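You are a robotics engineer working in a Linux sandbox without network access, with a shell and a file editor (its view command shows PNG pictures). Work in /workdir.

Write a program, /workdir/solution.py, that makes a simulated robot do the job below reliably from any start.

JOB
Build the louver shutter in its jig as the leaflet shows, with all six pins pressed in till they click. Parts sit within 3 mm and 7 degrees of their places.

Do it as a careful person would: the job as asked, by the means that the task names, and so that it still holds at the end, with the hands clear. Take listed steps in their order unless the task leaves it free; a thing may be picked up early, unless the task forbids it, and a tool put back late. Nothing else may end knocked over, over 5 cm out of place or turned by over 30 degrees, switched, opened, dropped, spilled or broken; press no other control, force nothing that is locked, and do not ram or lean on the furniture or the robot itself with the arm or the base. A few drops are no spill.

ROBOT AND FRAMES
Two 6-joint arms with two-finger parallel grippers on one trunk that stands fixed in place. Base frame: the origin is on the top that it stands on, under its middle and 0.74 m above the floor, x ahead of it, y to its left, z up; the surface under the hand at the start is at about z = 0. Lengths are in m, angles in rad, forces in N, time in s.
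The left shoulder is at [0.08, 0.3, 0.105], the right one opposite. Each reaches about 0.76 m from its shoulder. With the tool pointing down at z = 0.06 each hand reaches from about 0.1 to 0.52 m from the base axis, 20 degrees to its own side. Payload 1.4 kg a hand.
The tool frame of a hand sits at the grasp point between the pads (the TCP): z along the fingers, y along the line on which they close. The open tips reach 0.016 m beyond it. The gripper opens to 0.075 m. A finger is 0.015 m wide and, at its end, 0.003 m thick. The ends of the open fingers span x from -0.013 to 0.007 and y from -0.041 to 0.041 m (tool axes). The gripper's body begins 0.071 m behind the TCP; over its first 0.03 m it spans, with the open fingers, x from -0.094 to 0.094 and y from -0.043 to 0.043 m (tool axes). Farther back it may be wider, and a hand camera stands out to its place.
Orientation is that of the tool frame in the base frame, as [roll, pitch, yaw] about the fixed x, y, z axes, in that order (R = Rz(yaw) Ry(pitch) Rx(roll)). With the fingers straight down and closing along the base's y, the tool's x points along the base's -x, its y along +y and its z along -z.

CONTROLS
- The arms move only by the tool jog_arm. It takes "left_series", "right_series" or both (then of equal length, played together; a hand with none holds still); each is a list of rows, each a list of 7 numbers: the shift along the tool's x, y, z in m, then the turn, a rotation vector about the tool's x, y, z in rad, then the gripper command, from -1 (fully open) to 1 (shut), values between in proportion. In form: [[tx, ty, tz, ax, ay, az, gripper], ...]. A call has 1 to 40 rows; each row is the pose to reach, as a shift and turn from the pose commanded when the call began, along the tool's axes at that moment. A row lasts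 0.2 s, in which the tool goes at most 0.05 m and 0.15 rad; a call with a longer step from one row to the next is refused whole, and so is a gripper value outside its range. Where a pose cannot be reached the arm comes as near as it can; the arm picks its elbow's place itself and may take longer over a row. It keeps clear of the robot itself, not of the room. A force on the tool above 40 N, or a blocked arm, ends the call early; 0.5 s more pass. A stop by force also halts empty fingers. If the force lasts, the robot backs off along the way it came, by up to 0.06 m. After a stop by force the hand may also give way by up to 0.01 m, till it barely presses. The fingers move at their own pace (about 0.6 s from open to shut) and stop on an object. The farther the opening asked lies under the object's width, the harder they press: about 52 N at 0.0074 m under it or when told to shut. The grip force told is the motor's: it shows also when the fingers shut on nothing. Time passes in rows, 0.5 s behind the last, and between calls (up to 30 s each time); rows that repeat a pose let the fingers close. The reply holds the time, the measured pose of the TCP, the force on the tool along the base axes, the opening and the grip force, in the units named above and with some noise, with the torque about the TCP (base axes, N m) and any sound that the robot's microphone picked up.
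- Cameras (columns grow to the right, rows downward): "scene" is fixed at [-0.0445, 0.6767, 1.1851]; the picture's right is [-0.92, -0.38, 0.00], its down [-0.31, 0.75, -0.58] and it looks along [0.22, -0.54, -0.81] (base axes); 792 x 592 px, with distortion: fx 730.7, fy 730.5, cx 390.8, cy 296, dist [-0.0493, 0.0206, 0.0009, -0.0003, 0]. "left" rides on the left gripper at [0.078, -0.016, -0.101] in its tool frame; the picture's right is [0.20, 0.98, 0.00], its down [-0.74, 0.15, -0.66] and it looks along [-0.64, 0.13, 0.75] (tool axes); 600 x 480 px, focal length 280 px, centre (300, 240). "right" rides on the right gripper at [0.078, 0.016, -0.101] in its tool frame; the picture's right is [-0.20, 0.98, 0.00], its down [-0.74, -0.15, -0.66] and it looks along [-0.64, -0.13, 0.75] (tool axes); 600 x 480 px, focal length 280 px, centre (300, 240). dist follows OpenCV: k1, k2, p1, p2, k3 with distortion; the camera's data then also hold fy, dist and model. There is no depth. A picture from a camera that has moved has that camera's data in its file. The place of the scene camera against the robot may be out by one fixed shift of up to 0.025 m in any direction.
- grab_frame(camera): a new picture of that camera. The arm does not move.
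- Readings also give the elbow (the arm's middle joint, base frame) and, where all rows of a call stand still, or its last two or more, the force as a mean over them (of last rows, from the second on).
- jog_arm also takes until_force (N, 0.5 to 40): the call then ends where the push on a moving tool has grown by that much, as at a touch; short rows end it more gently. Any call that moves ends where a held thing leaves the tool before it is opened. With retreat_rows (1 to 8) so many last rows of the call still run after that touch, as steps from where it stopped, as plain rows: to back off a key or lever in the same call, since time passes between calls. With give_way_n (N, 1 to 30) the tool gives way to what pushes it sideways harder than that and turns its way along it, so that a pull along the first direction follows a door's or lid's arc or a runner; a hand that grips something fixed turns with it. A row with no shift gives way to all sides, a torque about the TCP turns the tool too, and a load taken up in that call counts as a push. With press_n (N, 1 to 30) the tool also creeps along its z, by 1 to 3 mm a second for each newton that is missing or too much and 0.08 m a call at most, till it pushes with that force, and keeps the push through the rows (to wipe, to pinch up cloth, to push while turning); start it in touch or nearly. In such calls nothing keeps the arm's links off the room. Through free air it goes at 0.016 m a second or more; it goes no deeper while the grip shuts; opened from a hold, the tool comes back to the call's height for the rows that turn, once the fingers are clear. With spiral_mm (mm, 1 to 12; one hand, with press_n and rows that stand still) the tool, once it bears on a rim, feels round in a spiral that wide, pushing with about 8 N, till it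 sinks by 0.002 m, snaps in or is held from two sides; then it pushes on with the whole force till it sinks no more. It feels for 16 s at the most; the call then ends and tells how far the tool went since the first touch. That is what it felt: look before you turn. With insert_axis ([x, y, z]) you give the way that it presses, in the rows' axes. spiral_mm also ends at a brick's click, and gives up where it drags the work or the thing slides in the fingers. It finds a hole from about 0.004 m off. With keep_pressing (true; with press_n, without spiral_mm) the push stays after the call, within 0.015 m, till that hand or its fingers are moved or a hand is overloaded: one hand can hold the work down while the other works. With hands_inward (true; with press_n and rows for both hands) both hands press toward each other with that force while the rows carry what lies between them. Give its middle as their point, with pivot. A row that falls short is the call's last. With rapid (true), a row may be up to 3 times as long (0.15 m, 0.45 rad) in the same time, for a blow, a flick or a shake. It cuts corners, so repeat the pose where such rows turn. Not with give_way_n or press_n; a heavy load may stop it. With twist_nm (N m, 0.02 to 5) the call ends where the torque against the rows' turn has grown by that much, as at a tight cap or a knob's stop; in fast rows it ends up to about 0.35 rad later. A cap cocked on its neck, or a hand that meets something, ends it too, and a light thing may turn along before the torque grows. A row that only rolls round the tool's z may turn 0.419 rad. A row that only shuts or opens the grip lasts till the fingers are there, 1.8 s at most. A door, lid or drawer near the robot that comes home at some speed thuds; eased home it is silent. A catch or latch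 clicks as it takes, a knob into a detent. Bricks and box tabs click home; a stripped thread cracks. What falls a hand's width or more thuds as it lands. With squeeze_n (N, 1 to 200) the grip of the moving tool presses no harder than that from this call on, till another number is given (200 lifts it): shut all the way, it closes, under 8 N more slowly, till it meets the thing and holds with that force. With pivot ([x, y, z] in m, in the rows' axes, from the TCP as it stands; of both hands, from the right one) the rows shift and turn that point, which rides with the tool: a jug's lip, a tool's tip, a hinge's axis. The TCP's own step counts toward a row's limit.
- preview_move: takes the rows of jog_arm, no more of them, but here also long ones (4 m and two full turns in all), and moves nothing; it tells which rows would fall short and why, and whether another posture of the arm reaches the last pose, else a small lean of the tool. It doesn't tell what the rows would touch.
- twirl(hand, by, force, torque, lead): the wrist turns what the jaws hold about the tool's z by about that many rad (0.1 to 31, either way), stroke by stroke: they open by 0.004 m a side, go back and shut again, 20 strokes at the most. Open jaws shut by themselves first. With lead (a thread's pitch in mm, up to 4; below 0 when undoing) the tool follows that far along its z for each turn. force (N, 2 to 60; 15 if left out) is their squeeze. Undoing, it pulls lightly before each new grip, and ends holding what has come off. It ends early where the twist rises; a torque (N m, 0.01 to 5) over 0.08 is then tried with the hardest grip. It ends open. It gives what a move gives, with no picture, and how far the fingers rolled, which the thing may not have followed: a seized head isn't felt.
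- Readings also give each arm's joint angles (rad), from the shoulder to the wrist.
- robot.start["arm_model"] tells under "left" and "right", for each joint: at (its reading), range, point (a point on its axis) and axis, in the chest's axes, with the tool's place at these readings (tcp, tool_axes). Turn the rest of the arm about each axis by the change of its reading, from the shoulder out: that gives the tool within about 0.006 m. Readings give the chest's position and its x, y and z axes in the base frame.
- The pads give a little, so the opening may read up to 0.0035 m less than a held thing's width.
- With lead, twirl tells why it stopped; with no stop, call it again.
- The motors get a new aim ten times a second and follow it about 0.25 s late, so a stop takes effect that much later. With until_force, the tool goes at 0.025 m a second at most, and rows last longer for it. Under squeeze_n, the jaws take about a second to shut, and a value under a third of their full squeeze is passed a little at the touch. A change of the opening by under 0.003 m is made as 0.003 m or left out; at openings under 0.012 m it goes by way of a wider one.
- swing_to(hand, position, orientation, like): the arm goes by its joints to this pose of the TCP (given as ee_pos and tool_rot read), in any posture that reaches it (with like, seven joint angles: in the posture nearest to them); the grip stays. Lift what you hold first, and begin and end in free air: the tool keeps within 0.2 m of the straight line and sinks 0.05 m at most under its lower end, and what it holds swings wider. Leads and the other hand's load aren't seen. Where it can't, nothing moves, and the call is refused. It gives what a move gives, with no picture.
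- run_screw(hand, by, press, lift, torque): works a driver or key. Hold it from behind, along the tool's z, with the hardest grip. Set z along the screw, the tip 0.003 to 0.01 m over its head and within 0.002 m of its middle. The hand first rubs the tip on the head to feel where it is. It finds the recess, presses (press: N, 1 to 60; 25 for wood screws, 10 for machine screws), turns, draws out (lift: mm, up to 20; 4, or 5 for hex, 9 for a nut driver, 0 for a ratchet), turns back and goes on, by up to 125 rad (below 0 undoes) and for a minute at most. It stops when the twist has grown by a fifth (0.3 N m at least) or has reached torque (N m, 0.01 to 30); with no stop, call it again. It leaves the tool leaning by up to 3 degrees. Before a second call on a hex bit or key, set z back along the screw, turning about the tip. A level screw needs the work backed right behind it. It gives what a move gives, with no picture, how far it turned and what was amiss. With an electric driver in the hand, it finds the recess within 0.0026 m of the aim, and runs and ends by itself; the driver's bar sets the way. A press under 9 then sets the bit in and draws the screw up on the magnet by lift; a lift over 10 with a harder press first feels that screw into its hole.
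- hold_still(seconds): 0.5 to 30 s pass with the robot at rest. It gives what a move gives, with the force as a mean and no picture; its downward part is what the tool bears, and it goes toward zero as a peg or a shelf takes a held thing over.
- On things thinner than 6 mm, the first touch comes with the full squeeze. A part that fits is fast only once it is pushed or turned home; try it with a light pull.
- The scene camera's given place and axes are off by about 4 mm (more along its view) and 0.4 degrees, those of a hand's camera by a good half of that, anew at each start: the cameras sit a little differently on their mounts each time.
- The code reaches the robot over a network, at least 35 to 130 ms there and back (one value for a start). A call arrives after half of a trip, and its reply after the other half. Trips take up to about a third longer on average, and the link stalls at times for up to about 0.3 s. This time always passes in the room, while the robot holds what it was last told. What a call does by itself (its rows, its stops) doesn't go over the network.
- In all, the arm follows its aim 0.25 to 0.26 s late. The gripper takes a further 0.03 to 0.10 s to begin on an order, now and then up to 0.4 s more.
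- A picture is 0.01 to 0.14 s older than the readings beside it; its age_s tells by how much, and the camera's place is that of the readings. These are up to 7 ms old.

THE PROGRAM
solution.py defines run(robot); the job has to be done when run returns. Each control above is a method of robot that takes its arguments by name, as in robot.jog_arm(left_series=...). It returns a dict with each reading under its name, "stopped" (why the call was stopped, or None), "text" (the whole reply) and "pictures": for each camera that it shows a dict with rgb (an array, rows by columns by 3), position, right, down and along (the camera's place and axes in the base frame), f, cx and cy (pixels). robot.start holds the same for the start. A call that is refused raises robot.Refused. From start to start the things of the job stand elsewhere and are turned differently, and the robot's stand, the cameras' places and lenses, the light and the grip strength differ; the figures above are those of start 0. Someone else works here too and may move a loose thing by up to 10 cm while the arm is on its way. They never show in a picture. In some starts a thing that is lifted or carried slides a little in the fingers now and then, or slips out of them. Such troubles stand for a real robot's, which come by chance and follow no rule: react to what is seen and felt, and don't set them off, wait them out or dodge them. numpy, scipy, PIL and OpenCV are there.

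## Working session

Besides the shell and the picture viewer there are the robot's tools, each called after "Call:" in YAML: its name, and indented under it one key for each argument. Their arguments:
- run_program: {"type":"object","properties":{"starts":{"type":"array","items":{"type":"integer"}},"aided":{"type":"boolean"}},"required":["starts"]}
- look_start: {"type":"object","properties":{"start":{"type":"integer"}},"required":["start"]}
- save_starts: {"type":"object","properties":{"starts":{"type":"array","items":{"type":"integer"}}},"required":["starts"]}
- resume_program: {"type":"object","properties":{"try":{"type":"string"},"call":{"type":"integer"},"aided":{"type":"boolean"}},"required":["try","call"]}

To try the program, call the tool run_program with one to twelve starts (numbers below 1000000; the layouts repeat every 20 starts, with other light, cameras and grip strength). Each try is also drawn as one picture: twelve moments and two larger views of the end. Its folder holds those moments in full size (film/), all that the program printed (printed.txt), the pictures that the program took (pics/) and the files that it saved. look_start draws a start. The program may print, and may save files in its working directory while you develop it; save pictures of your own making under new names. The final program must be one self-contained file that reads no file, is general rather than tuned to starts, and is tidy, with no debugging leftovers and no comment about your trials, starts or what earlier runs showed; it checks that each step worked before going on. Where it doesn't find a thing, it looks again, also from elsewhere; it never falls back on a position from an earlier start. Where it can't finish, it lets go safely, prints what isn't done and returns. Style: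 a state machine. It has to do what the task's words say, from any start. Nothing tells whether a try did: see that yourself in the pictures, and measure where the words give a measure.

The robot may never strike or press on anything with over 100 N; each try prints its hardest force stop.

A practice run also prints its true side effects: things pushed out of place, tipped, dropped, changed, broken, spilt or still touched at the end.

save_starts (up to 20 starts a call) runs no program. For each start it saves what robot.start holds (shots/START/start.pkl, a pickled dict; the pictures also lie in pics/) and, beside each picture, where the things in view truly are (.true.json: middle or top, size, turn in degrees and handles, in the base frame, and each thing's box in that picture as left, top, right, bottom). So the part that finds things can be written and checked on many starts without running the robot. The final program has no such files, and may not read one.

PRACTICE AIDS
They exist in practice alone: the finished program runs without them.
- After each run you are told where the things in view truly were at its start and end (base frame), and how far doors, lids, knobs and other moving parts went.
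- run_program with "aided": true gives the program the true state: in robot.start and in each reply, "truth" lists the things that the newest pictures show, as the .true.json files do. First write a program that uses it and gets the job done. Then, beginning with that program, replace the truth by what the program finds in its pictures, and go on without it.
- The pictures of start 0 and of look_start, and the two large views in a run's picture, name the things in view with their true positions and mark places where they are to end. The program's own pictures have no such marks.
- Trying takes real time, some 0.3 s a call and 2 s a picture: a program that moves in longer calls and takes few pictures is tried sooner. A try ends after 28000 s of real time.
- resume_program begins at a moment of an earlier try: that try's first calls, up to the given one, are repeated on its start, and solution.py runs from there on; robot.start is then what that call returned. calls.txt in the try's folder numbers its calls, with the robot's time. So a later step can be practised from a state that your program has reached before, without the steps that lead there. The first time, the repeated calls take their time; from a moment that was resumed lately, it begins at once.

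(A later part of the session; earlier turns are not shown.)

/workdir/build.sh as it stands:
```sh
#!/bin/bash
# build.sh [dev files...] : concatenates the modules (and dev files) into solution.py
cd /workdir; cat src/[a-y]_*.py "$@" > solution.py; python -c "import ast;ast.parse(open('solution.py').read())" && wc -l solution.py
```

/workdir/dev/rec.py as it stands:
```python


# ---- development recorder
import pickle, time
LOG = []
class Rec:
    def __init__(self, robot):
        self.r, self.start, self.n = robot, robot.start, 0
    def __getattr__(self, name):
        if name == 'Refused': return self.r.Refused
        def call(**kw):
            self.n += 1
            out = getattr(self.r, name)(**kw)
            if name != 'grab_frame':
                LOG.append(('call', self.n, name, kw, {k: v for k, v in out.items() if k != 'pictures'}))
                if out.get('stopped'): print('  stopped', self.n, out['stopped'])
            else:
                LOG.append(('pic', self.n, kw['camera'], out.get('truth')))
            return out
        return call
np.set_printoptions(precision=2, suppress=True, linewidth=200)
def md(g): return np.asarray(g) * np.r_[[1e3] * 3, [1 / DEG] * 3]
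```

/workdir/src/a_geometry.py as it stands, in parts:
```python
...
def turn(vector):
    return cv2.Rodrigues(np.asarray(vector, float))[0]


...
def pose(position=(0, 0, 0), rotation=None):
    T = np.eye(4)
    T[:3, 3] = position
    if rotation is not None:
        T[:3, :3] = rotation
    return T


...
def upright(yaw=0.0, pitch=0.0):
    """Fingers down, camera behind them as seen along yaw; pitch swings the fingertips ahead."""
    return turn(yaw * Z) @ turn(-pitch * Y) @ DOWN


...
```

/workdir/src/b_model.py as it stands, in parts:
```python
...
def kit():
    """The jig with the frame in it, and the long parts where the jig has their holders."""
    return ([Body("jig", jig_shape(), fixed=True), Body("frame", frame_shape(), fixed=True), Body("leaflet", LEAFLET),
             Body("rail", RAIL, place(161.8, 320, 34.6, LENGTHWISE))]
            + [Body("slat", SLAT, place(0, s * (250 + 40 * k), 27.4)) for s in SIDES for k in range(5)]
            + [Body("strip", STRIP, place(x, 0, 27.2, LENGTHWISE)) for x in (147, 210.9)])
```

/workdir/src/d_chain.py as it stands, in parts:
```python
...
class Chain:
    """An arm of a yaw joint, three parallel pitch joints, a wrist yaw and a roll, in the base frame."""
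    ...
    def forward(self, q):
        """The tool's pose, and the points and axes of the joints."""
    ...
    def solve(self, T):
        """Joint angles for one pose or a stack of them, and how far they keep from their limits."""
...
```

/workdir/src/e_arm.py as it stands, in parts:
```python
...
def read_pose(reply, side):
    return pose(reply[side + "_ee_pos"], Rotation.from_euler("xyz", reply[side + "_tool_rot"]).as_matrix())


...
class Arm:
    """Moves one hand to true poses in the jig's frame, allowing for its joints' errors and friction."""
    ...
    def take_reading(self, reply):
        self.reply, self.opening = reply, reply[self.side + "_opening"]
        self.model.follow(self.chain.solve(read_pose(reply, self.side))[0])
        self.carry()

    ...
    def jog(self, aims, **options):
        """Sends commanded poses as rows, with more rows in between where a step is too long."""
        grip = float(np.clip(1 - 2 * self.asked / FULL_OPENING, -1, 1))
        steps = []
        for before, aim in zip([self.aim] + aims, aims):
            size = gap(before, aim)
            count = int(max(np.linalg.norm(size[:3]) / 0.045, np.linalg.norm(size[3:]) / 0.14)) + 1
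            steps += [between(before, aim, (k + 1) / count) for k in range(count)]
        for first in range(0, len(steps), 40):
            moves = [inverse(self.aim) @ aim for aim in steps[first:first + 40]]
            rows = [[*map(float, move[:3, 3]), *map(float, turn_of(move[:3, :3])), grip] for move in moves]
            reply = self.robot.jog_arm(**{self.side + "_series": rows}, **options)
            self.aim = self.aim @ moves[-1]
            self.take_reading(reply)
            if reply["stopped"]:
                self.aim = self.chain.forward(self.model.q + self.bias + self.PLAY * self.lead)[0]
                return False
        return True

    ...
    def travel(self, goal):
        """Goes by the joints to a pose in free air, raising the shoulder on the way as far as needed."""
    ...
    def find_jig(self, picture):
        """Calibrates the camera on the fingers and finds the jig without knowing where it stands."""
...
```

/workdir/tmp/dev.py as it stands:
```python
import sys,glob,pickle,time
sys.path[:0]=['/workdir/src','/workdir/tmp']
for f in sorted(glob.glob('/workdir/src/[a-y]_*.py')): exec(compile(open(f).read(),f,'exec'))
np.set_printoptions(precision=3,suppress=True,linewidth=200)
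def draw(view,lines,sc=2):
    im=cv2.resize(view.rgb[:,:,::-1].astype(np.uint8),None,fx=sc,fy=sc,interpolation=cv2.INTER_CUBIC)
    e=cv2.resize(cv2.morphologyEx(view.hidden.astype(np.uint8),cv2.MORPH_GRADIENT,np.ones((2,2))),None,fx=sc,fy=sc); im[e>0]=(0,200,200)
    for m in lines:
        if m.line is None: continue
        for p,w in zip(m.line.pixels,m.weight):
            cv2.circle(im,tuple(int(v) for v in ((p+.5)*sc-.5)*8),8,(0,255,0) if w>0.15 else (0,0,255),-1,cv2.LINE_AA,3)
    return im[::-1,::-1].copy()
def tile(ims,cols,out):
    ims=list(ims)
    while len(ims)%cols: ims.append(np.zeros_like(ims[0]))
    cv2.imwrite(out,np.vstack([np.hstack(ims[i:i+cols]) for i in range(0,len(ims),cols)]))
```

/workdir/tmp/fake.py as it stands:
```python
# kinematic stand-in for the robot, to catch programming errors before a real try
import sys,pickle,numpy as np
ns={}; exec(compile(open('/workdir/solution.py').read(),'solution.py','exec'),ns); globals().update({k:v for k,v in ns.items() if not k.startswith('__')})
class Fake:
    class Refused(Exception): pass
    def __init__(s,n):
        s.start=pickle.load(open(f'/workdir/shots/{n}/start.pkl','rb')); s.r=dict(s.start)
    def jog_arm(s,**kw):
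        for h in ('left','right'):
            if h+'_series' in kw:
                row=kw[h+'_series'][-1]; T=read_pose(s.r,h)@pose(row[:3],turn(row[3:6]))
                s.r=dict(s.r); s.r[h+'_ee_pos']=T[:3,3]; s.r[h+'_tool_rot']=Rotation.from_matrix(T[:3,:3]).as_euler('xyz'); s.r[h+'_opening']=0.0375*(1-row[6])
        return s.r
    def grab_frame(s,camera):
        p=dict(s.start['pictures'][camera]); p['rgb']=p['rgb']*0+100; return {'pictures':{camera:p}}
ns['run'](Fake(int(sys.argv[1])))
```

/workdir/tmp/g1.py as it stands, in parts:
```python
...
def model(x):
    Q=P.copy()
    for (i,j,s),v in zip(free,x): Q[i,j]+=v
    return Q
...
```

```bash
cd /workdir; python - <<'E'
p='/workdir/src/e_arm.py'; s=open(p).read()
s=s.replace("            self.aim = self.aim @ moves[-1]\n","            self.aim = steps[first + len(rows) - 1]\n")
open(p,'w').write(s)
E
./build.sh dev/rec.py dev/explore1.py; cd tmp; time python fake.py 2 | tail -3
```

```text
927 solution.py
right 4 [ 0.11 -0.03  0.45  0.66 -0.34  0.48]
right 4 [-0.16 -0.11  0.12  0.52  0.19  0.48]
right 4 [ 0.28  0.08  0.33  0.14 -0.53 -0.01]
real	0m13.362s
user	0m25.598s
sys	0m0.273s
```

Call:
run_program:
  starts: [7,10,13]

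```text
start 7: the program ran to its end; ended at 334 s after 290 calls; force stops 0; side effects: none; picture: runs/006_start7/film.png
truly, at the start (base frame, m): louver slat middle [0.284, 0.245, 0.028], turned -90.0 degrees; louver slat middle [0.284, 0.285, 0.028], turned -90.0 degrees; louver slat middle [0.284, 0.325, 0.028], turned -90.0 degrees; louver slat middle [0.284, 0.365, 0.028], turned -90.0 degrees; louver slat middle [0.284, 0.405, 0.028], turned -90.0 degrees; louver slat middle [0.284, -0.255, 0.028], turned -90.0 degrees; louver slat middle [0.284, -0.295, 0.028], turned -90.0 degrees; louver slat middle [0.284, -0.335, 0.028], turned -90.0 degrees; louver slat middle [0.284, -0.375, 0.028], turned -90.0 degrees; louver slat middle [0.284, -0.415, 0.028], turned -90.0 degrees; middle rail middle [0.446, 0.315, 0.035], turned 0.0 degrees; cover strip middle [0.431, -0.005, 0.028], turned -90.0 degrees; cover strip middle [0.495, -0.005, 0.028], turned -90.0 degrees; strip pin middle [0.395, -0.242, 0.02], turned -91.0 degrees; strip pin middle [0.538, -0.323, 0.008], turned -118.0 degrees; strip pin middle [0.45, -0.447, 0.02], turned 16.0 degrees
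truly, at the end (base frame, m): louver slat middle [0.284, 0.245, 0.028], turned -90.0 degrees; louver slat middle [0.284, 0.285, 0.028], turned -90.0 degrees; louver slat middle [0.284, 0.325, 0.028], turned -90.0 degrees; louver slat middle [0.284, 0.365, 0.028], turned -90.0 degrees; louver slat middle [0.284, 0.405, 0.028], turned -90.0 degrees; louver slat middle [0.284, -0.255, 0.028], turned -90.0 degrees; louver slat middle [0.284, -0.295, 0.028], turned -90.0 degrees; louver slat middle [0.284, -0.335, 0.028], turned -90.0 degrees; louver slat middle [0.284, -0.375, 0.028], turned -90.0 degrees; louver slat middle [0.284, -0.415, 0.028], turned -90.0 degrees; middle rail middle [0.446, 0.315, 0.035], turned 0.0 degrees; cover strip middle [0.431, -0.005, 0.028], turned -90.0 degrees; cover strip middle [0.495, -0.005, 0.028], turned -90.0 degrees; strip pin middle [0.395, -0.242, 0.02], turned -91.0 degrees; strip pin middle [0.538, -0.323, 0.008], turned -118.0 degrees; strip pin middle [0.45, -0.447, 0.02], turned 16.0 degrees
left True [-290.24    2.39   -0.11   -0.01   -0.01    1.  ]
right True [-306.25  -58.08    0.16   -0.01    0.02    8.83]
left 4 [-0.95  0.06  0.57 -0.04 -0.23 -0.01]
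left 4 [ 0.92 -0.19 -0.63  0.24 -0.01 -0.13]
left 4 [ 0.02 -0.74  0.6  -0.25 -0.37 -0.07]
left 4 [-0.96  0.08 -0.16  0.01  0.28 -0.07]
left 4 [-0.67 -0.49 -0.74 -0.1   0.25  0.27]
left 4 [ 2.26 -0.47  1.73  0.19 -0.24  0.14]
left 4 [-0.4   1.43 -0.24  0.26 -0.05 -0.16]
left 4 [-0.72  0.5   0.6   0.22  0.29  0.09]
left 4 [ 1.43 -1.62  0.53 -0.26 -0.1  -0.08]
left 4 [-0.8   0.74 -1.44  0.09  0.27 -0.01]
left 4 [ 1.88 -0.58  1.62 -0.15 -0.8  -0.14]
left 4 [ 1.14 -1.33  1.15 -0.1  -0.58  0.09]
left 4 [-1.65  1.28 -2.27  0.29  0.49 -0.08]
left 4 [ 0.37  0.54 -0.05  0.25 -0.09 -0.14]
left 4 [ 0.73 -0.49  0.55 -0.12 -0.29 -0.08]
left 4 [ 1.02 -1.08  1.3  -0.15 -0.31 -0.1 ]
left 4 [ 0.57 -0.57  1.24 -0.23 -0.13 -0.22]
left 4 [ 1.44 -1.28  1.18 -0.06 -0.27  0.05]
right 4 [ 1.06 -0.04  1.57  0.05 -0.28  0.01]
right 4 [ 0.69  0.27  1.06 -0.3  -0.13  0.57]
right 4 [ 1.99 -0.38  0.9  -0.01 -0.05 -0.08]
right 4 [ 1.04 -0.14  0.26  0.04 -0.07 -0.2 ]
right 4 [ 1.07  0.51  0.38  0.05 -0.21  0.17]
right 4 [ 1.06  1.28  0.59  0.26 -0.19 -0.04]
right 4 [-1.8  -2.47 -3.97 -0.6   0.81 -0.02]
right 4 [-0.29 -0.57  0.09 -0.19  0.1  -0.01]
right 4 [ 0.29 -0.29 -0.54 -0.12 -0.19 -0.2 ]
right 4 [ 0.36 -0.18 -1.16 -0.08  0.21  0.18]
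right 4 [-0.58 -0.12 -0.66 -0.14  0.5   0.09]
right 4 [ 0.83  0.06  1.08  0.09 -0.36 -0.02]
right 4 [-0.79 -0.46  0.17 -0.21  0.2  -0.16]
right 4 [-1.46  0.47  1.32  0.12  0.06  0.4 ]
right 4 [ 0.73  0.24  0.24 -0.33 -0.15 -0.02]
right 4 [-0.1   0.28 -0.22  0.04 -0.03  0.07]
right 4 [ 1.06  0.03  0.41 -0.   -0.06  0.08]
right 4 [ 0.17  0.19  0.94 -0.01 -0.39  0.18]

start 10: the program ran to its end; ended at 353 s after 289 calls; force stops 0; side effects: none; picture: runs/006_start10/film.png
truly, at the start (base frame, m): louver slat middle [0.284, 0.295, 0.028], turned -90.0 degrees; louver slat middle [0.284, 0.335, 0.028], turned -90.0 degrees; louver slat middle [0.284, 0.375, 0.028], turned -90.0 degrees; louver slat middle [0.284, 0.415, 0.028], turned -90.0 degrees; louver slat middle [0.284, 0.455, 0.028], turned -90.0 degrees; louver slat middle [0.284, -0.205, 0.028], turned -90.0 degrees; louver slat middle [0.284, -0.245, 0.028], turned -90.0 degrees; louver slat middle [0.284, -0.285, 0.028], turned -90.0 degrees; louver slat middle [0.284, -0.325, 0.028], turned -90.0 degrees; louver slat middle [0.284, -0.365, 0.028], turned -90.0 degrees; middle rail middle [0.446, 0.365, 0.035], turned 0.0 degrees; cover strip middle [0.431, 0.045, 0.028], turned -90.0 degrees; cover strip middle [0.495, 0.045, 0.028], turned -90.0 degrees; strip pin middle [0.395, -0.369, 0.02], turned -166.0 degrees; strip pin middle [0.285, -0.411, 0.007], turned 111.0 degrees; strip pin middle [0.389, -0.227, 0.02], turned -137.0 degrees
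truly, at the end (base frame, m): louver slat middle [0.284, 0.295, 0.028], turned -90.0 degrees; louver slat middle [0.284, 0.335, 0.028], turned -90.0 degrees; louver slat middle [0.284, 0.375, 0.028], turned -90.0 degrees; louver slat middle [0.284, 0.415, 0.028], turned -90.0 degrees; louver slat middle [0.284, 0.455, 0.028], turned -90.0 degrees; louver slat middle [0.284, -0.205, 0.028], turned -90.0 degrees; louver slat middle [0.284, -0.245, 0.028], turned -90.0 degrees; louver slat middle [0.284, -0.285, 0.028], turned -90.0 degrees; louver slat middle [0.284, -0.325, 0.028], turned -90.0 degrees; louver slat middle [0.284, -0.365, 0.028], turned -90.0 degrees; middle rail middle [0.446, 0.365, 0.035], turned 0.0 degrees; cover strip middle [0.431, 0.045, 0.028], turned -90.0 degrees; cover strip middle [0.495, 0.045, 0.028], turned -90.0 degrees; strip pin middle [0.285, -0.411, 0.007], turned 111.0 degrees; strip pin middle [0.54, -0.203, 0.007], turned 49.0 degrees; strip pin middle [0.389, -0.227, 0.02], turned -137.0 degrees
left True [-272.52  -37.41    0.08    0.      0.01   -0.2 ]
right True [-302.75  -88.57   -0.09    0.02   -0.      4.62]
left 4 [ 1.17  0.55 -0.2   0.09  0.09  0.01]
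left 4 [-1.98 -0.11 -1.28 -0.18  0.43 -0.26]
left 4 [ 0.56  0.24  2.18  0.11 -0.04  0.04]
left 4 [ 0.31 -1.32  0.3  -0.29 -0.05  0.12]
left 4 [-1.56  0.44 -1.16 -0.09  0.39 -0.17]
left 4 [ 1.65 -1.17  1.21  0.07 -0.37 -0.07]
left 4 [-1.47  0.49 -0.81  0.11  0.36 -0.01]
left 4 [-2.69  1.17 -2.6   0.37  0.42 -0.09]
left 4 [ 1.57 -1.21  1.61 -0.22 -0.24 -0.09]
left 4 [-0.51  1.23 -1.66  0.18  0.54  0.1 ]
left 4 [-1.72  1.05 -2.28  0.57 -0.16  0.24]
left 4 [-1.07  0.65 -3.24  2.21  0.01  0.24]
left 4 [ 0.36  0.58 -1.    0.26  0.3   0.25]
left 4 [-0.78  3.13 -2.05  0.38  0.33  0.09]
left 4 [ 1.32 -1.23  1.37 -0.22 -0.15  0.01]
left 4 [ 0.3   0.28  6.48  0.45 -2.38  0.11]
left 4 [-0.15 -0.35  0.71 -0.15 -0.11 -0.07]
left 4 [ 0.86 -0.3  -0.02  0.02 -0.15 -0.14]
right 4 [-0.84 -0.53 -0.16 -0.13  0.26 -0.06]
right 4 [ 0.83  0.98  0.94  0.33  0.13 -0.05]
right 4 [-0.58 -1.62 -1.7  -0.45  0.17 -0.24]
right 3 [-0.03 -0.05 -0.09 -0.12  0.05  0.07]
right 4 [-0.26 -0.71 -0.56 -0.19  0.05 -0.01]
right 4 [-1.25 -1.94 -3.26 -0.62  0.56 -0.13]
right 4 [-0.72  0.22 -1.09 -0.07  0.03 -0.06]
right 4 [-1.14 -0.4   0.66 -0.05  0.13  0.21]
right 4 [ 0.16 -0.03  0.61  0.09 -0.26 -0.15]
right 4 [ 0.57 -0.4  -0.49 -0.17 -0.08 -0.04]
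right 4 [-1.48 -0.59 -0.87  0.03  0.28  0.03]
right 4 [ 0.27 -0.04 -0.48 -0.19 -0.36  0.22]
right 4 [-0.54  0.21 -0.14  0.13  0.12  0.  ]
right 4 [ 0.43 -1.49 -1.71 -0.23 -0.14 -0.23]
right 4 [ 0.45  0.02 -0.1   0.17  0.03  0.03]
right 4 [ 1.21  0.79  0.67  0.14 -0.41  0.08]
right 4 [ 0.16  0.9   1.05  0.25 -0.1  -0.22]
right 4 [-0.93  0.23 -0.29 -0.22  0.01  0.13]

start 13: the program ran to its end; ended at 330 s after 290 calls; force stops 0; side effects: none; picture: runs/006_start13/film.png
truly, at the start (base frame, m): louver slat middle [0.284, 0.295, 0.028], turned -90.0 degrees; louver slat middle [0.284, 0.335, 0.028], turned -90.0 degrees; louver slat middle [0.284, 0.375, 0.028], turned -90.0 degrees; louver slat middle [0.284, 0.415, 0.028], turned -90.0 degrees; louver slat middle [0.284, 0.455, 0.028], turned -90.0 degrees; louver slat middle [0.284, -0.205, 0.028], turned -90.0 degrees; louver slat middle [0.284, -0.245, 0.028], turned -90.0 degrees; louver slat middle [0.284, -0.285, 0.028], turned -90.0 degrees; louver slat middle [0.284, -0.325, 0.028], turned -90.0 degrees; louver slat middle [0.284, -0.365, 0.028], turned -90.0 degrees; middle rail middle [0.446, 0.365, 0.035], turned 0.0 degrees; cover strip middle [0.431, 0.045, 0.028], turned -90.0 degrees; cover strip middle [0.495, 0.045, 0.028], turned -90.0 degrees; strip pin middle [0.191, -0.17, 0.019], turned -171.0 degrees; strip pin middle [0.261, -0.398, 0.019], turned -167.0 degrees; strip pin middle [0.394, -0.356, 0.02], turned -177.0 degrees
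truly, at the end (base frame, m): louver slat middle [0.284, 0.295, 0.028], turned -90.0 degrees; louver slat middle [0.284, 0.335, 0.028], turned -90.0 degrees; louver slat middle [0.284, 0.375, 0.028], turned -90.0 degrees; louver slat middle [0.284, 0.415, 0.028], turned -90.0 degrees; louver slat middle [0.284, 0.455, 0.028], turned -90.0 degrees; louver slat middle [0.284, -0.205, 0.028], turned -90.0 degrees; louver slat middle [0.284, -0.245, 0.028], turned -90.0 degrees; louver slat middle [0.284, -0.285, 0.028], turned -90.0 degrees; louver slat middle [0.284, -0.325, 0.028], turned -90.0 degrees; louver slat middle [0.284, -0.365, 0.028], turned -90.0 degrees; middle rail middle [0.446, 0.365, 0.035], turned 0.0 degrees; cover strip middle [0.431, 0.045, 0.028], turned -90.0 degrees; cover strip middle [0.495, 0.045, 0.028], turned -90.0 degrees; strip pin middle [0.191, -0.17, 0.019], turned -171.0 degrees; strip pin middle [0.261, -0.398, 0.019], turned -167.0 degrees; strip pin middle [0.394, -0.356, 0.02], turned -177.0 degrees
left True [-245.01 -102.49   -0.06   -0.     -0.01    7.96]
right True [-317.21 -112.86   -0.07    0.     -0.      8.46]
left 4 [-3.02 -0.93  0.59 -0.17 -0.12 -0.17]
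left 4 [-1.17  0.39  0.46  0.2   0.07 -0.03]
left 4 [-0.24 -0.2   0.66 -0.15 -0.26  0.29]
left 4 [ 0.82  0.48 -0.43 -0.08 -0.21  0.02]
left 4 [-0.51 -0.26 -0.46 -0.1   0.17 -0.04]
left 4 [-1.1   0.09  0.06  0.14  0.1   0.03]
left 4 [-0.92  1.07 -0.57  0.34  0.28  0.11]
left 4 [ 2.4  -2.03  0.45 -0.2  -0.21  0.33]
left 4 [ 1.27 -1.35  1.34 -0.41 -0.47 -0.04]
left 4 [ 0.27 -0.01  1.13  0.    0.04  0.03]
left 4 [ 0.06  0.52 -0.35  0.25 -0.18  0.07]
left 4 [-2.34  1.94 -2.02  0.47  0.35  0.07]
left 4 [-0.19 -0.73  1.    0.04  0.01 -0.07]
left 4 [ 2.65 -1.31 -0.12 -0.15 -0.37  0.12]
left 4 [-1.93  2.32 -3.51  0.46  0.38  0.17]
left 4 [ 1.53 -1.43  2.06 -0.38 -0.23 -0.06]
left 4 [-0.35 -0.65  0.82  0.12 -0.08 -0.19]
left 4 [ 2.33 -1.39  1.32 -0.22 -0.39  0.08]
right 4 [-1.08 -0.53  0.46  0.09  0.28 -0.  ]
right 4 [ 0.56 -1.05  2.55 -0.15 -0.27 -0.07]
right 4 [ 0.64 -0.36 -0.54 -0.17  0.21 -0.12]
right 4 [ 1.8   0.39  1.37  0.36 -0.05 -0.41]
right 4 [-0.89 -0.94  0.14 -0.19 -0.01  0.01]
right 4 [-0.41  1.36  1.65  0.36 -0.28  0.15]
right 4 [-0.7  -1.77 -1.9  -0.36  0.33 -0.2 ]
right 4 [ 0.6   0.51  0.01  0.24 -0.02  0.08]
right 4 [ 0.66  1.08  0.9   0.19 -0.18  0.11]
right 4 [ 1.38  1.31  0.94  0.46 -0.28 -0.22]
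right 4 [ 0.65  1.14 -1.27  0.14  0.18 -0.12]
right 4 [-0.12 -0.94  0.12 -0.27  0.22 -0.02]
right 4 [ 0.26 -2.95 -2.67 -0.64  0.08 -0.3 ]
right 4 [ 1.05  3.28  4.01  0.74 -0.28  0.08]
right 4 [-0.1  -0.46  0.43  0.01 -0.02 -0.07]
right 4 [-0.21  0.3  -0.91  0.04  0.13  0.14]
right 4 [-0.75 -0.04 -0.34 -0.01  0.05 -0.06]
right 4 [ 0.03 -0.3   0.08  0.04  0.03 -0.2 ]
```

```bash
cd /workdir/tmp; cat > h1.py <<'E'
from dev import *
np.set_printoptions(precision=1,suppress=True,linewidth=220)
s=int(sys.argv[1]); LOG,data,am=pickle.load(open(f'../runs/006_start{s}/log.pkl','rb')); st=pickle.load(open(f'../shots/{s}/start.pkl','rb'))
h=sys.argv[2]; c=Chain(am[h],pose(st['chest position'])); aim=read_pose(st,h); pa=pq=c.solve(aim)[0]; k=0
for e in LOG:
    if e[0]!='call' or h+'_series' not in e[3]: continue
    rows=e[3][h+'_series']; aim=aim@pose(rows[-1][:3],turn(rows[-1][3:6])); a=c.solve(aim)[0]; q=c.solve(read_pose(e[4],h))[0]
    f=lambda v:' '.join('%6.1f'%x for x in np.clip(v*1e3,-999,999))
    k+=1
    if k<int(sys.argv[3]): print(e[1],'%2d'%len(rows),'dcmd',f(a-pa),'| dq',f(q-pq),'| lag',f(a-q))
    pa,pq=a,q
E
python h1.py 10 left 58
```

```text
1 10 dcmd   41.6 -491.1  687.7   42.3 -190.8 -781.1 | dq   40.9 -483.5  683.8   36.9 -178.1 -768.0 | lag    0.8   -7.6    3.9    5.5  -12.7  -13.2
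3 18 dcmd -231.1  403.8 -350.3 -402.0 -123.7  999.0 | dq -228.9  393.9 -349.1 -385.3 -123.5  999.0 | lag   -1.4    2.3    2.7  -11.2  -13.0   14.2
5 13 dcmd  493.8 -164.7  196.9  387.4  221.4 -446.3 | dq  493.1 -168.7  202.9  363.1  201.6 -419.6 | lag   -0.6    6.4   -3.2   13.0    6.8  -12.4
7 13 dcmd -347.7 -226.8  273.1 -999.0 -422.2 -112.9 | dq -348.2 -217.5  267.2 -999.0 -402.6 -123.0 | lag   -0.1   -2.8    2.6  -17.3  -12.8   -2.3
9  1 dcmd   14.7  -22.8    9.9  -15.1   -4.9   29.4 | dq    9.7  -16.0    6.8  -17.6  -11.0   11.7 | lag    4.9   -9.7    5.8  -14.8   -6.7   15.4
10  1 dcmd    1.8    9.2    3.1    1.9   13.5    4.9 | dq    3.8   -2.4    8.4   -8.2    0.9    9.6 | lag    3.0    1.9    0.5   -4.7    5.9   10.6
11  1 dcmd   -5.1    2.9  -10.0   22.9    4.6  -20.0 | dq   -2.7    5.6  -10.9    8.4    1.8   -0.8 | lag    0.6   -0.8    1.3    9.7    8.6   -8.6
12  1 dcmd   -1.1  -10.6   12.0    8.1    2.8   -6.6 | dq   -0.6   -7.9   11.6    5.4    2.1   -5.3 | lag    0.0   -3.4    1.8   12.4    9.3  -10.0
14  1 dcmd   12.5   -9.2    2.8  -30.3   17.4   24.2 | dq    8.1   -9.8    1.0   -1.2   11.2    1.7 | lag    4.4   -2.8    3.6  -16.7   15.6   12.6
15  1 dcmd    1.1    6.7    1.8  -20.0    6.2    9.7 | dq    3.1    2.4    4.5  -25.4   12.3   10.4 | lag    2.4    1.5    1.0  -11.4    9.5   11.9
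16  1 dcmd   -5.2   -8.2   -9.0   14.9  -12.3  -10.8 | dq    0.6   -5.0   -0.9   -3.1    3.8    3.8 | lag   -3.5   -1.7   -7.1    6.6   -6.5   -2.7
17  1 dcmd   -2.7   10.8   -1.4   11.1   -8.0   -9.1 | dq   -4.8    2.1   -2.5    0.9   -2.5   -0.8 | lag   -1.3    7.0   -6.0   16.7  -11.9  -11.1
19  1 dcmd  -17.7   35.8  -29.3   34.4  -23.5   -0.7 | dq  -17.8   39.0  -31.9   33.6  -23.0   -3.1 | lag   -1.2    3.7   -3.3   17.5  -12.4   -8.7
20  1 dcmd    0.6  -11.0    9.1    0.8   -0.4   14.1 | dq   -0.2   -3.0    2.4   10.5   -6.6    2.0 | lag   -0.5   -4.4    3.4    7.9   -6.2    3.5
21  1 dcmd    1.3   -0.1   -7.2  -21.4   12.2    0.1 | dq    3.1   -1.6   -3.0    1.1    2.8    0.5 | lag   -2.2   -3.0   -0.9  -14.6    3.2    3.0
22  1 dcmd    1.8    9.5    8.1  -14.5    2.5   -4.6 | dq   -1.1    2.6    8.6  -23.4    0.2    0.2 | lag    0.7    4.0   -1.4   -5.7    5.5   -1.8
24 21 dcmd  300.1 -261.2   18.9  896.8  506.6  999.0 | dq  293.6 -262.7   21.1  882.0  505.8  999.0 | lag    7.2    5.6   -3.6    9.1    6.4   18.9
26  5 dcmd -115.5  194.5 -143.7 -113.9 -111.3  -69.6 | dq -109.6  198.1 -147.1  -95.6  -96.5  -45.1 | lag    1.2    2.0   -0.2   -9.2   -8.5   -5.6
28 19 dcmd  -44.2 -161.6  348.4 -704.2 -548.6 -999.0 | dq  -44.2 -157.8  349.7 -700.4 -545.6 -999.0 | lag    1.2   -1.7   -1.5  -13.0  -11.6  -11.0
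30 24 dcmd  513.0  720.2 -917.0  981.0  999.0  999.0 | dq  514.4  710.4 -910.0  953.7  999.0  999.0 | lag   -0.2    8.0   -8.5   14.3   10.8    8.1
32  1 dcmd  -25.1  -15.8   11.8    0.8    4.8  -41.1 | dq  -25.0   -1.8    2.6    2.9    3.7  -22.5 | lag   -0.3   -6.0    0.6   12.3   12.0  -10.5
33  1 dcmd    9.0   -6.0    2.8  -10.0    1.2   -5.8 | dq    5.4   -3.8    2.8    1.8   -0.3   -7.1 | lag    3.4   -8.2    0.6    0.5   13.5   -9.2
34  1 dcmd    2.5   -2.1   -0.3   -4.9    1.5   14.1 | dq    6.1   -2.6    0.0   -2.4    5.6    1.0 | lag   -0.2   -7.7    0.3   -1.9    9.4    4.0
35  1 dcmd   -9.0    4.9   -0.3   -2.0  -11.1    0.5 | dq   -9.1   -0.6    3.6   -3.1   -0.0   -1.9 | lag   -0.1   -2.3   -3.7   -0.8   -1.8    6.4
37  1 dcmd   23.0   -4.9   19.5   -6.6   19.1   39.2 | dq   19.9   -9.3   25.9   -9.5    3.7   26.6 | lag    2.9    2.1  -10.1    2.1   13.6   19.0
38  1 dcmd   -0.8   18.7  -13.6   10.9    7.4   12.7 | dq    0.6   15.1  -17.4    2.5    5.9   20.2 | lag    1.6    5.7   -6.3   10.5   15.1   11.5
39  1 dcmd   -3.3  -13.6   16.9    1.1    1.5  -21.1 | dq   -0.6   -1.9   11.3    1.9    5.8   -1.2 | lag   -1.2   -5.9   -0.6    9.8   10.8   -8.4
40  1 dcmd   -0.7   -2.9   -6.5   -3.1  -11.4   -7.1 | dq    0.0   -0.6   -8.9    3.3   -0.1   -1.3 | lag   -1.9   -8.3    1.7    3.3   -0.4  -14.2
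42  1 dcmd  -15.4   19.4  -38.9   37.4  -23.5  -15.1 | dq  -15.4    9.2  -39.6   32.1  -13.7  -19.0 | lag   -1.9    1.9    2.5    8.6  -10.2  -10.3
43  1 dcmd   -0.0    2.2    7.7    2.5   -9.8   17.3 | dq    0.3    1.2    7.3    9.2   -8.5    3.7 | lag   -2.3    3.0    2.9    2.0  -11.5    3.2
44  1 dcmd   -0.0    1.1  -12.2  -15.8   -1.3    0.8 | dq   -2.9    5.4  -15.5   -2.2   -4.7   -3.3 | lag    0.6   -1.3    6.2  -11.6   -8.1    7.3
45  1 dcmd    5.8  -13.5   16.6   -5.5   10.7    4.2 | dq    5.5   -9.5   19.9   -8.0   -0.7    1.6 | lag    0.9   -5.4    2.9   -9.1    3.3    9.9
47 13 dcmd -393.3  -55.8  190.7 -306.2 -999.0 -655.7 | dq -390.5  -69.4  196.2 -308.8 -999.0 -637.3 | lag   -1.8    8.2   -2.6   -6.5  -19.0   -8.5
49 12 dcmd -607.0   20.9  -81.9   46.0   43.2 -805.1 | dq -609.6   34.9  -96.1   40.0   14.8 -810.8 | lag    0.7   -5.9   11.5   -0.5    9.3   -2.8
51 22 dcmd  438.9  -43.7   83.9  156.5   34.9 -999.0 | dq  439.1  -57.0   98.5  145.7   39.6 -999.0 | lag    0.5    7.4   -3.0   10.3    4.6  -11.3
53 29 dcmd  698.0  -19.6  -91.4 -193.3  487.8  999.0 | dq  694.8  -18.8  -86.7 -182.4  483.8  999.0 | lag    3.7    6.6   -7.7   -0.6    8.5   15.0
55  1 dcmd   16.7   17.9  -14.2   -3.0   10.2   25.1 | dq   16.1   22.5  -20.3    1.8    8.5   29.3 | lag    4.2    2.0   -1.6   -5.4   10.3   10.9
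56  1 dcmd    0.5  -14.0   13.5   -4.7    1.8  -17.6 | dq    6.4   -8.1   14.5   -5.8    9.6    2.2 | lag   -1.7   -3.8   -2.6   -4.2    2.5   -8.8
57  1 dcmd  -14.4    9.6  -14.5    9.3  -15.3   -7.3 | dq  -14.4    1.7   -7.3   -0.6   -3.4   -6.0 | lag   -1.7    4.1   -9.8    5.6   -9.5  -10.1
58  1 dcmd    9.2    0.5   -0.8    1.9   -3.9   -1.3 | dq    8.0    0.2   -3.3   -1.3   -1.2   -1.8 | lag   -0.5    4.4   -7.4    8.8  -12.2   -9.6
60  1 dcmd  -25.6    4.7   -6.5    1.8  -23.3  -20.2 | dq  -22.4    1.2   -5.4    1.4  -19.8  -17.8 | lag   -3.7    7.8   -8.4    9.2  -15.7  -12.1
61  1 dcmd   -0.0    2.7   -1.0    0.8   -3.5   -2.5 | dq    0.3    5.3   -7.8    3.6   -4.1   -4.2 | lag   -4.0    5.2   -1.7    6.4  -15.1  -10.3
62  1 dcmd   -0.0   -9.8   14.3   -9.6    7.5   14.5 | dq   -3.2   -3.1   18.4   -1.1   -0.2    1.5 | lag   -0.8   -1.5   -5.8   -2.1   -7.5    2.7
63  1 dcmd    6.1    3.9  -17.7   -0.8    2.2    0.4 | dq    5.1    1.8  -21.5   -1.7    1.0   -0.6 | lag    0.2    0.6   -2.0   -1.2   -6.3    3.6
65  1 dcmd   20.5  -19.6   21.0   18.7   19.2   26.5 | dq   18.2  -13.3   14.7   10.0    5.9   16.4 | lag    2.4   -5.7    4.4    7.5    7.1   13.7
66  1 dcmd    2.2   -2.8    0.0    0.8   13.4   10.1 | dq    2.9   -5.5    4.9    2.6   11.9   13.4 | lag    1.7   -3.0   -0.5    5.6    8.5   10.5
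67  1 dcmd   -3.4   10.7  -11.9   -9.8    1.5  -16.6 | dq   -0.5    2.0   -6.5   -1.7    3.8   -0.0 | lag   -1.1    5.7   -5.9   -2.5    6.1   -6.1
68  1 dcmd   -1.1    1.2    7.3   -0.6  -10.3   -3.8 | dq   -0.7   -1.3   10.6   -1.6   -2.4   -1.4 | lag   -1.6    8.2   -9.2   -1.4   -1.8   -8.5
70 17 dcmd -904.9 -124.8  232.2  232.8  -22.4 -999.0 | dq -907.3 -112.2  221.0  221.6  -15.5 -999.0 | lag    0.8   -4.4    2.0    9.8   -8.7   -9.2
72 14 dcmd  116.5 -435.1  457.1 -738.0 -586.2 -322.8 | dq  112.0 -435.8  453.5 -712.4 -583.1 -328.6 | lag    5.4   -3.7    5.6  -15.8  -11.7   -3.4
74 14 dcmd -284.6  146.5 -263.9  539.3  713.3  458.1 | dq -277.7  132.8 -247.9  506.8  692.7  445.1 | lag   -1.5   10.0  -10.4   16.7    8.9    9.6
76 14 dcmd  374.6 -661.8  476.1 -287.3 -447.6 -640.4 | dq  355.7 -636.1  455.6 -253.1 -419.6 -609.5 | lag   17.5  -15.8   10.0  -17.5  -19.1  -21.3
78  1 dcmd   10.2   31.1  -12.2  -12.7  -31.5  -22.5 | dq   17.0   34.3  -11.7  -12.5  -24.9  -16.7 | lag   10.6  -19.0    9.5  -17.8  -25.7  -27.0
79  1 dcmd  -15.3  -20.8   12.8   -1.9   -6.7   -5.8 | dq   -8.2  -22.2   10.0   -5.1   -7.0   -8.2 | lag    3.5  -17.6   12.2  -14.6  -25.3  -24.7
80  1 dcmd   -3.8   18.6  -10.3   11.9    3.0   15.1 | dq   -9.8   15.1   -3.7   -0.0   -1.9   -0.5 | lag    9.5  -14.1    5.7   -2.6  -20.4   -9.0
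81  1 dcmd   14.6  -13.7   -0.2    4.0    7.4    2.8 | dq   16.7  -13.2   -1.1   -0.2    1.5    8.4 | lag    7.5  -14.7    6.6    1.6  -14.6  -14.6
83  1 dcmd   13.8  -20.6   24.1  -10.2   16.5    7.0 | dq    3.8   -7.9    4.2    0.5    1.9    3.5 | lag   17.5  -27.3   26.4   -9.2    0.0  -11.1
```

```bash
cd /workdir; cat > dev/explore2.py <<'E'

def run(robot):
    robot = Rec(robot); scene = kit(); arms = {h: Arm(robot, h, scene) for h in ('left', 'right')}
    out = []
    a = arms['right']; a.find_jig(robot.start['pictures']['right'])
    a.travel(pose([0.0, -0.1, 0.12], turn(0.5 * X) @ upright(0, 0.1)))
    cmd = a.chain.solve(a.aim)[0]
    def note(tag): out.append((tag, a.reply['t'], cmd.copy(), a.model.q.copy()))
    def wait(n, s=0.5):
        for _ in range(n): a.take_reading(robot.hold_still(seconds=s)); note('w')
    note('0'); wait(4); wait(1, 3)
    sg = np.array([1, -1, 1, -1, 1, 1])
    for amp, rows, n in [(40, 3, 3), (-40, 3, 3), (10, 1, 3), (10, 1, 3), (10, 1, 3), (-10, 1, 3), (-10, 1, 3), (-10, 1, 3)] + [(2, 1, 1)] * 16 + [(-2, 1, 1)] * 16 + [(40, 10, 3), (-40, 10, 3)]:
        new = cmd + sg * amp * 1e-3
        a.jog([a.chain.forward(cmd + (new - cmd) * (k + 1) / rows)[0] for k in range(rows)]); cmd = new; note('m'); wait(n)
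    # dither that fades
    for amp in (30, -30, 7, -7, 3, -3):
        new = cmd + sg * amp * 1e-3
        P = np.array([3, 7, 7, 14, 14, 14]) * 1e-3
        a.jog([a.chain.forward(new + sg * P * f)[0] for f in (0, 0, 1.3, 1.3, -1, -1, 0.7, 0.7, -0.4, -0.4, 0)]); cmd = new; note('d'); wait(2)
    pickle.dump(out, open('log.pkl', 'wb'))
E
./build.sh dev/rec.py dev/explore2.py
```

```text
918 solution.py
```

Call:
run_program:
  starts: [10]

```text
start 10: the program ran to its end; ended at 144 s after 128 calls; force stops 0; side effects: none; picture: runs/007_start10/film.png
truly, at the start (base frame, m): louver slat middle [0.284, 0.295, 0.028], turned -90.0 degrees; louver slat middle [0.284, 0.335, 0.028], turned -90.0 degrees; louver slat middle [0.284, 0.375, 0.028], turned -90.0 degrees; louver slat middle [0.284, 0.415, 0.028], turned -90.0 degrees; louver slat middle [0.284, 0.455, 0.028], turned -90.0 degrees; louver slat middle [0.284, -0.205, 0.028], turned -90.0 degrees; louver slat middle [0.284, -0.245, 0.028], turned -90.0 degrees; louver slat middle [0.284, -0.285, 0.028], turned -90.0 degrees; louver slat middle [0.284, -0.325, 0.028], turned -90.0 degrees; louver slat middle [0.284, -0.365, 0.028], turned -90.0 degrees; middle rail middle [0.446, 0.365, 0.035], turned 0.0 degrees; cover strip middle [0.431, 0.045, 0.028], turned -90.0 degrees; cover strip middle [0.495, 0.045, 0.028], turned -90.0 degrees; strip pin middle [0.395, -0.369, 0.02], turned -166.0 degrees; strip pin middle [0.285, -0.411, 0.007], turned 111.0 degrees; strip pin middle [0.389, -0.227, 0.02], turned -137.0 degrees
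truly, at the end (base frame, m): louver slat middle [0.284, 0.295, 0.028], turned -90.0 degrees; louver slat middle [0.284, 0.335, 0.028], turned -90.0 degrees; louver slat middle [0.284, 0.375, 0.028], turned -90.0 degrees; louver slat middle [0.284, 0.415, 0.028], turned -90.0 degrees; louver slat middle [0.284, 0.455, 0.028], turned -90.0 degrees; louver slat middle [0.284, -0.205, 0.028], turned -90.0 degrees; louver slat middle [0.284, -0.245, 0.028], turned -90.0 degrees; louver slat middle [0.284, -0.285, 0.028], turned -90.0 degrees; louver slat middle [0.284, -0.325, 0.028], turned -90.0 degrees; louver slat middle [0.284, -0.365, 0.028], turned -90.0 degrees; middle rail middle [0.446, 0.365, 0.035], turned 0.0 degrees; cover strip middle [0.431, 0.045, 0.028], turned -90.0 degrees; cover strip middle [0.495, 0.045, 0.028], turned -90.0 degrees; strip pin middle [0.389, -0.227, 0.02], turned -137.0 degrees; strip pin middle [0.413, -0.18, 0.02], turned 159.0 degrees; louver frame middle [0.284, 0.045, 0.029], turned -90.0 degrees
```

```bash
cd /workdir/tmp; cat > h2.py <<'E'
import pickle,glob,numpy as np
import matplotlib; matplotlib.use('Agg'); import matplotlib.pyplot as plt
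o=pickle.load(open(sorted(glob.glob('../runs/*_start10/log.pkl'))[-1],'rb'))
t=np.array([e[1] for e in o]); c=np.array([e[2] for e in o]); q=np.array([e[3] for e in o]); m=np.array([e[0]!='w' for e in o])
f,ax=plt.subplots(6,1,figsize=(16,13))
for j in range(6):
    ax[j].step(t,(c[:,j]-c[0,j])*1e3,'k',where='post',lw=.7); ax[j].plot(t,(q[:,j]-c[0,j])*1e3,'b.-'); ax[j].plot(t[m],(q[m,j]-c[0,j])*1e3,'r.'); ax[j].grid()
plt.tight_layout(); plt.savefig('a.png',dpi=100)
E
python h2.py && echo ok
```

```text
Traceback (most recent call last):
  File "/workdir/tmp/h2.py", line 2, in <module>
    import matplotlib; matplotlib.use('Agg'); import matplotlib.pyplot as plt
    ^^^^^^^^^^^^^^^^^
ModuleNotFoundError: No module named 'matplotlib'
```

```bash
cd /workdir/tmp; cat > h2.py <<'E'
import pickle,glob,numpy as np,cv2
o=pickle.load(open(sorted(glob.glob('../runs/*_start10/log.pkl'))[-1],'rb'))
t=np.array([e[1] for e in o]); c=np.array([e[2] for e in o]); q=np.array([e[3] for e in o]); m=np.array([e[0]!='w' for e in o])
im=np.full((1320,1600,3),255,np.uint8); sg=np.array([1,-1,1,-1,1,1])
for j in range(6):
    P=lambda i,v:(int((i)*1590/len(t))+5,int(220*j+170-(v-c[0,j])*sg[j]*3500))
    for g in range(-10,50,10): cv2.line(im,(0,220*j+170-int(g*3.5)),(1600,220*j+170-int(g*3.5)),(225,225,225))
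    for i in range(1,len(t)):
        cv2.line(im,P(i-1,c[i-1,j]),P(i,c[i,j]),(0,0,0)); cv2.line(im,P(i-1,q[i-1,j]),P(i,q[i,j]),(255,0,0)); cv2.circle(im,P(i,q[i,j]),3,(0,0,255) if m[i] else (255,0,0),-1)
cv2.imwrite('a.png',im); print(t[:20])
E
python h2.py && echo ok
```

```text
[ 4.4  5.5  6.5  7.6  8.7 12.2 13.4 14.4 15.5 16.5 17.7 18.7 19.8 20.9
 21.6 22.7 23.9 24.9 25.7 26.8]
ok
```

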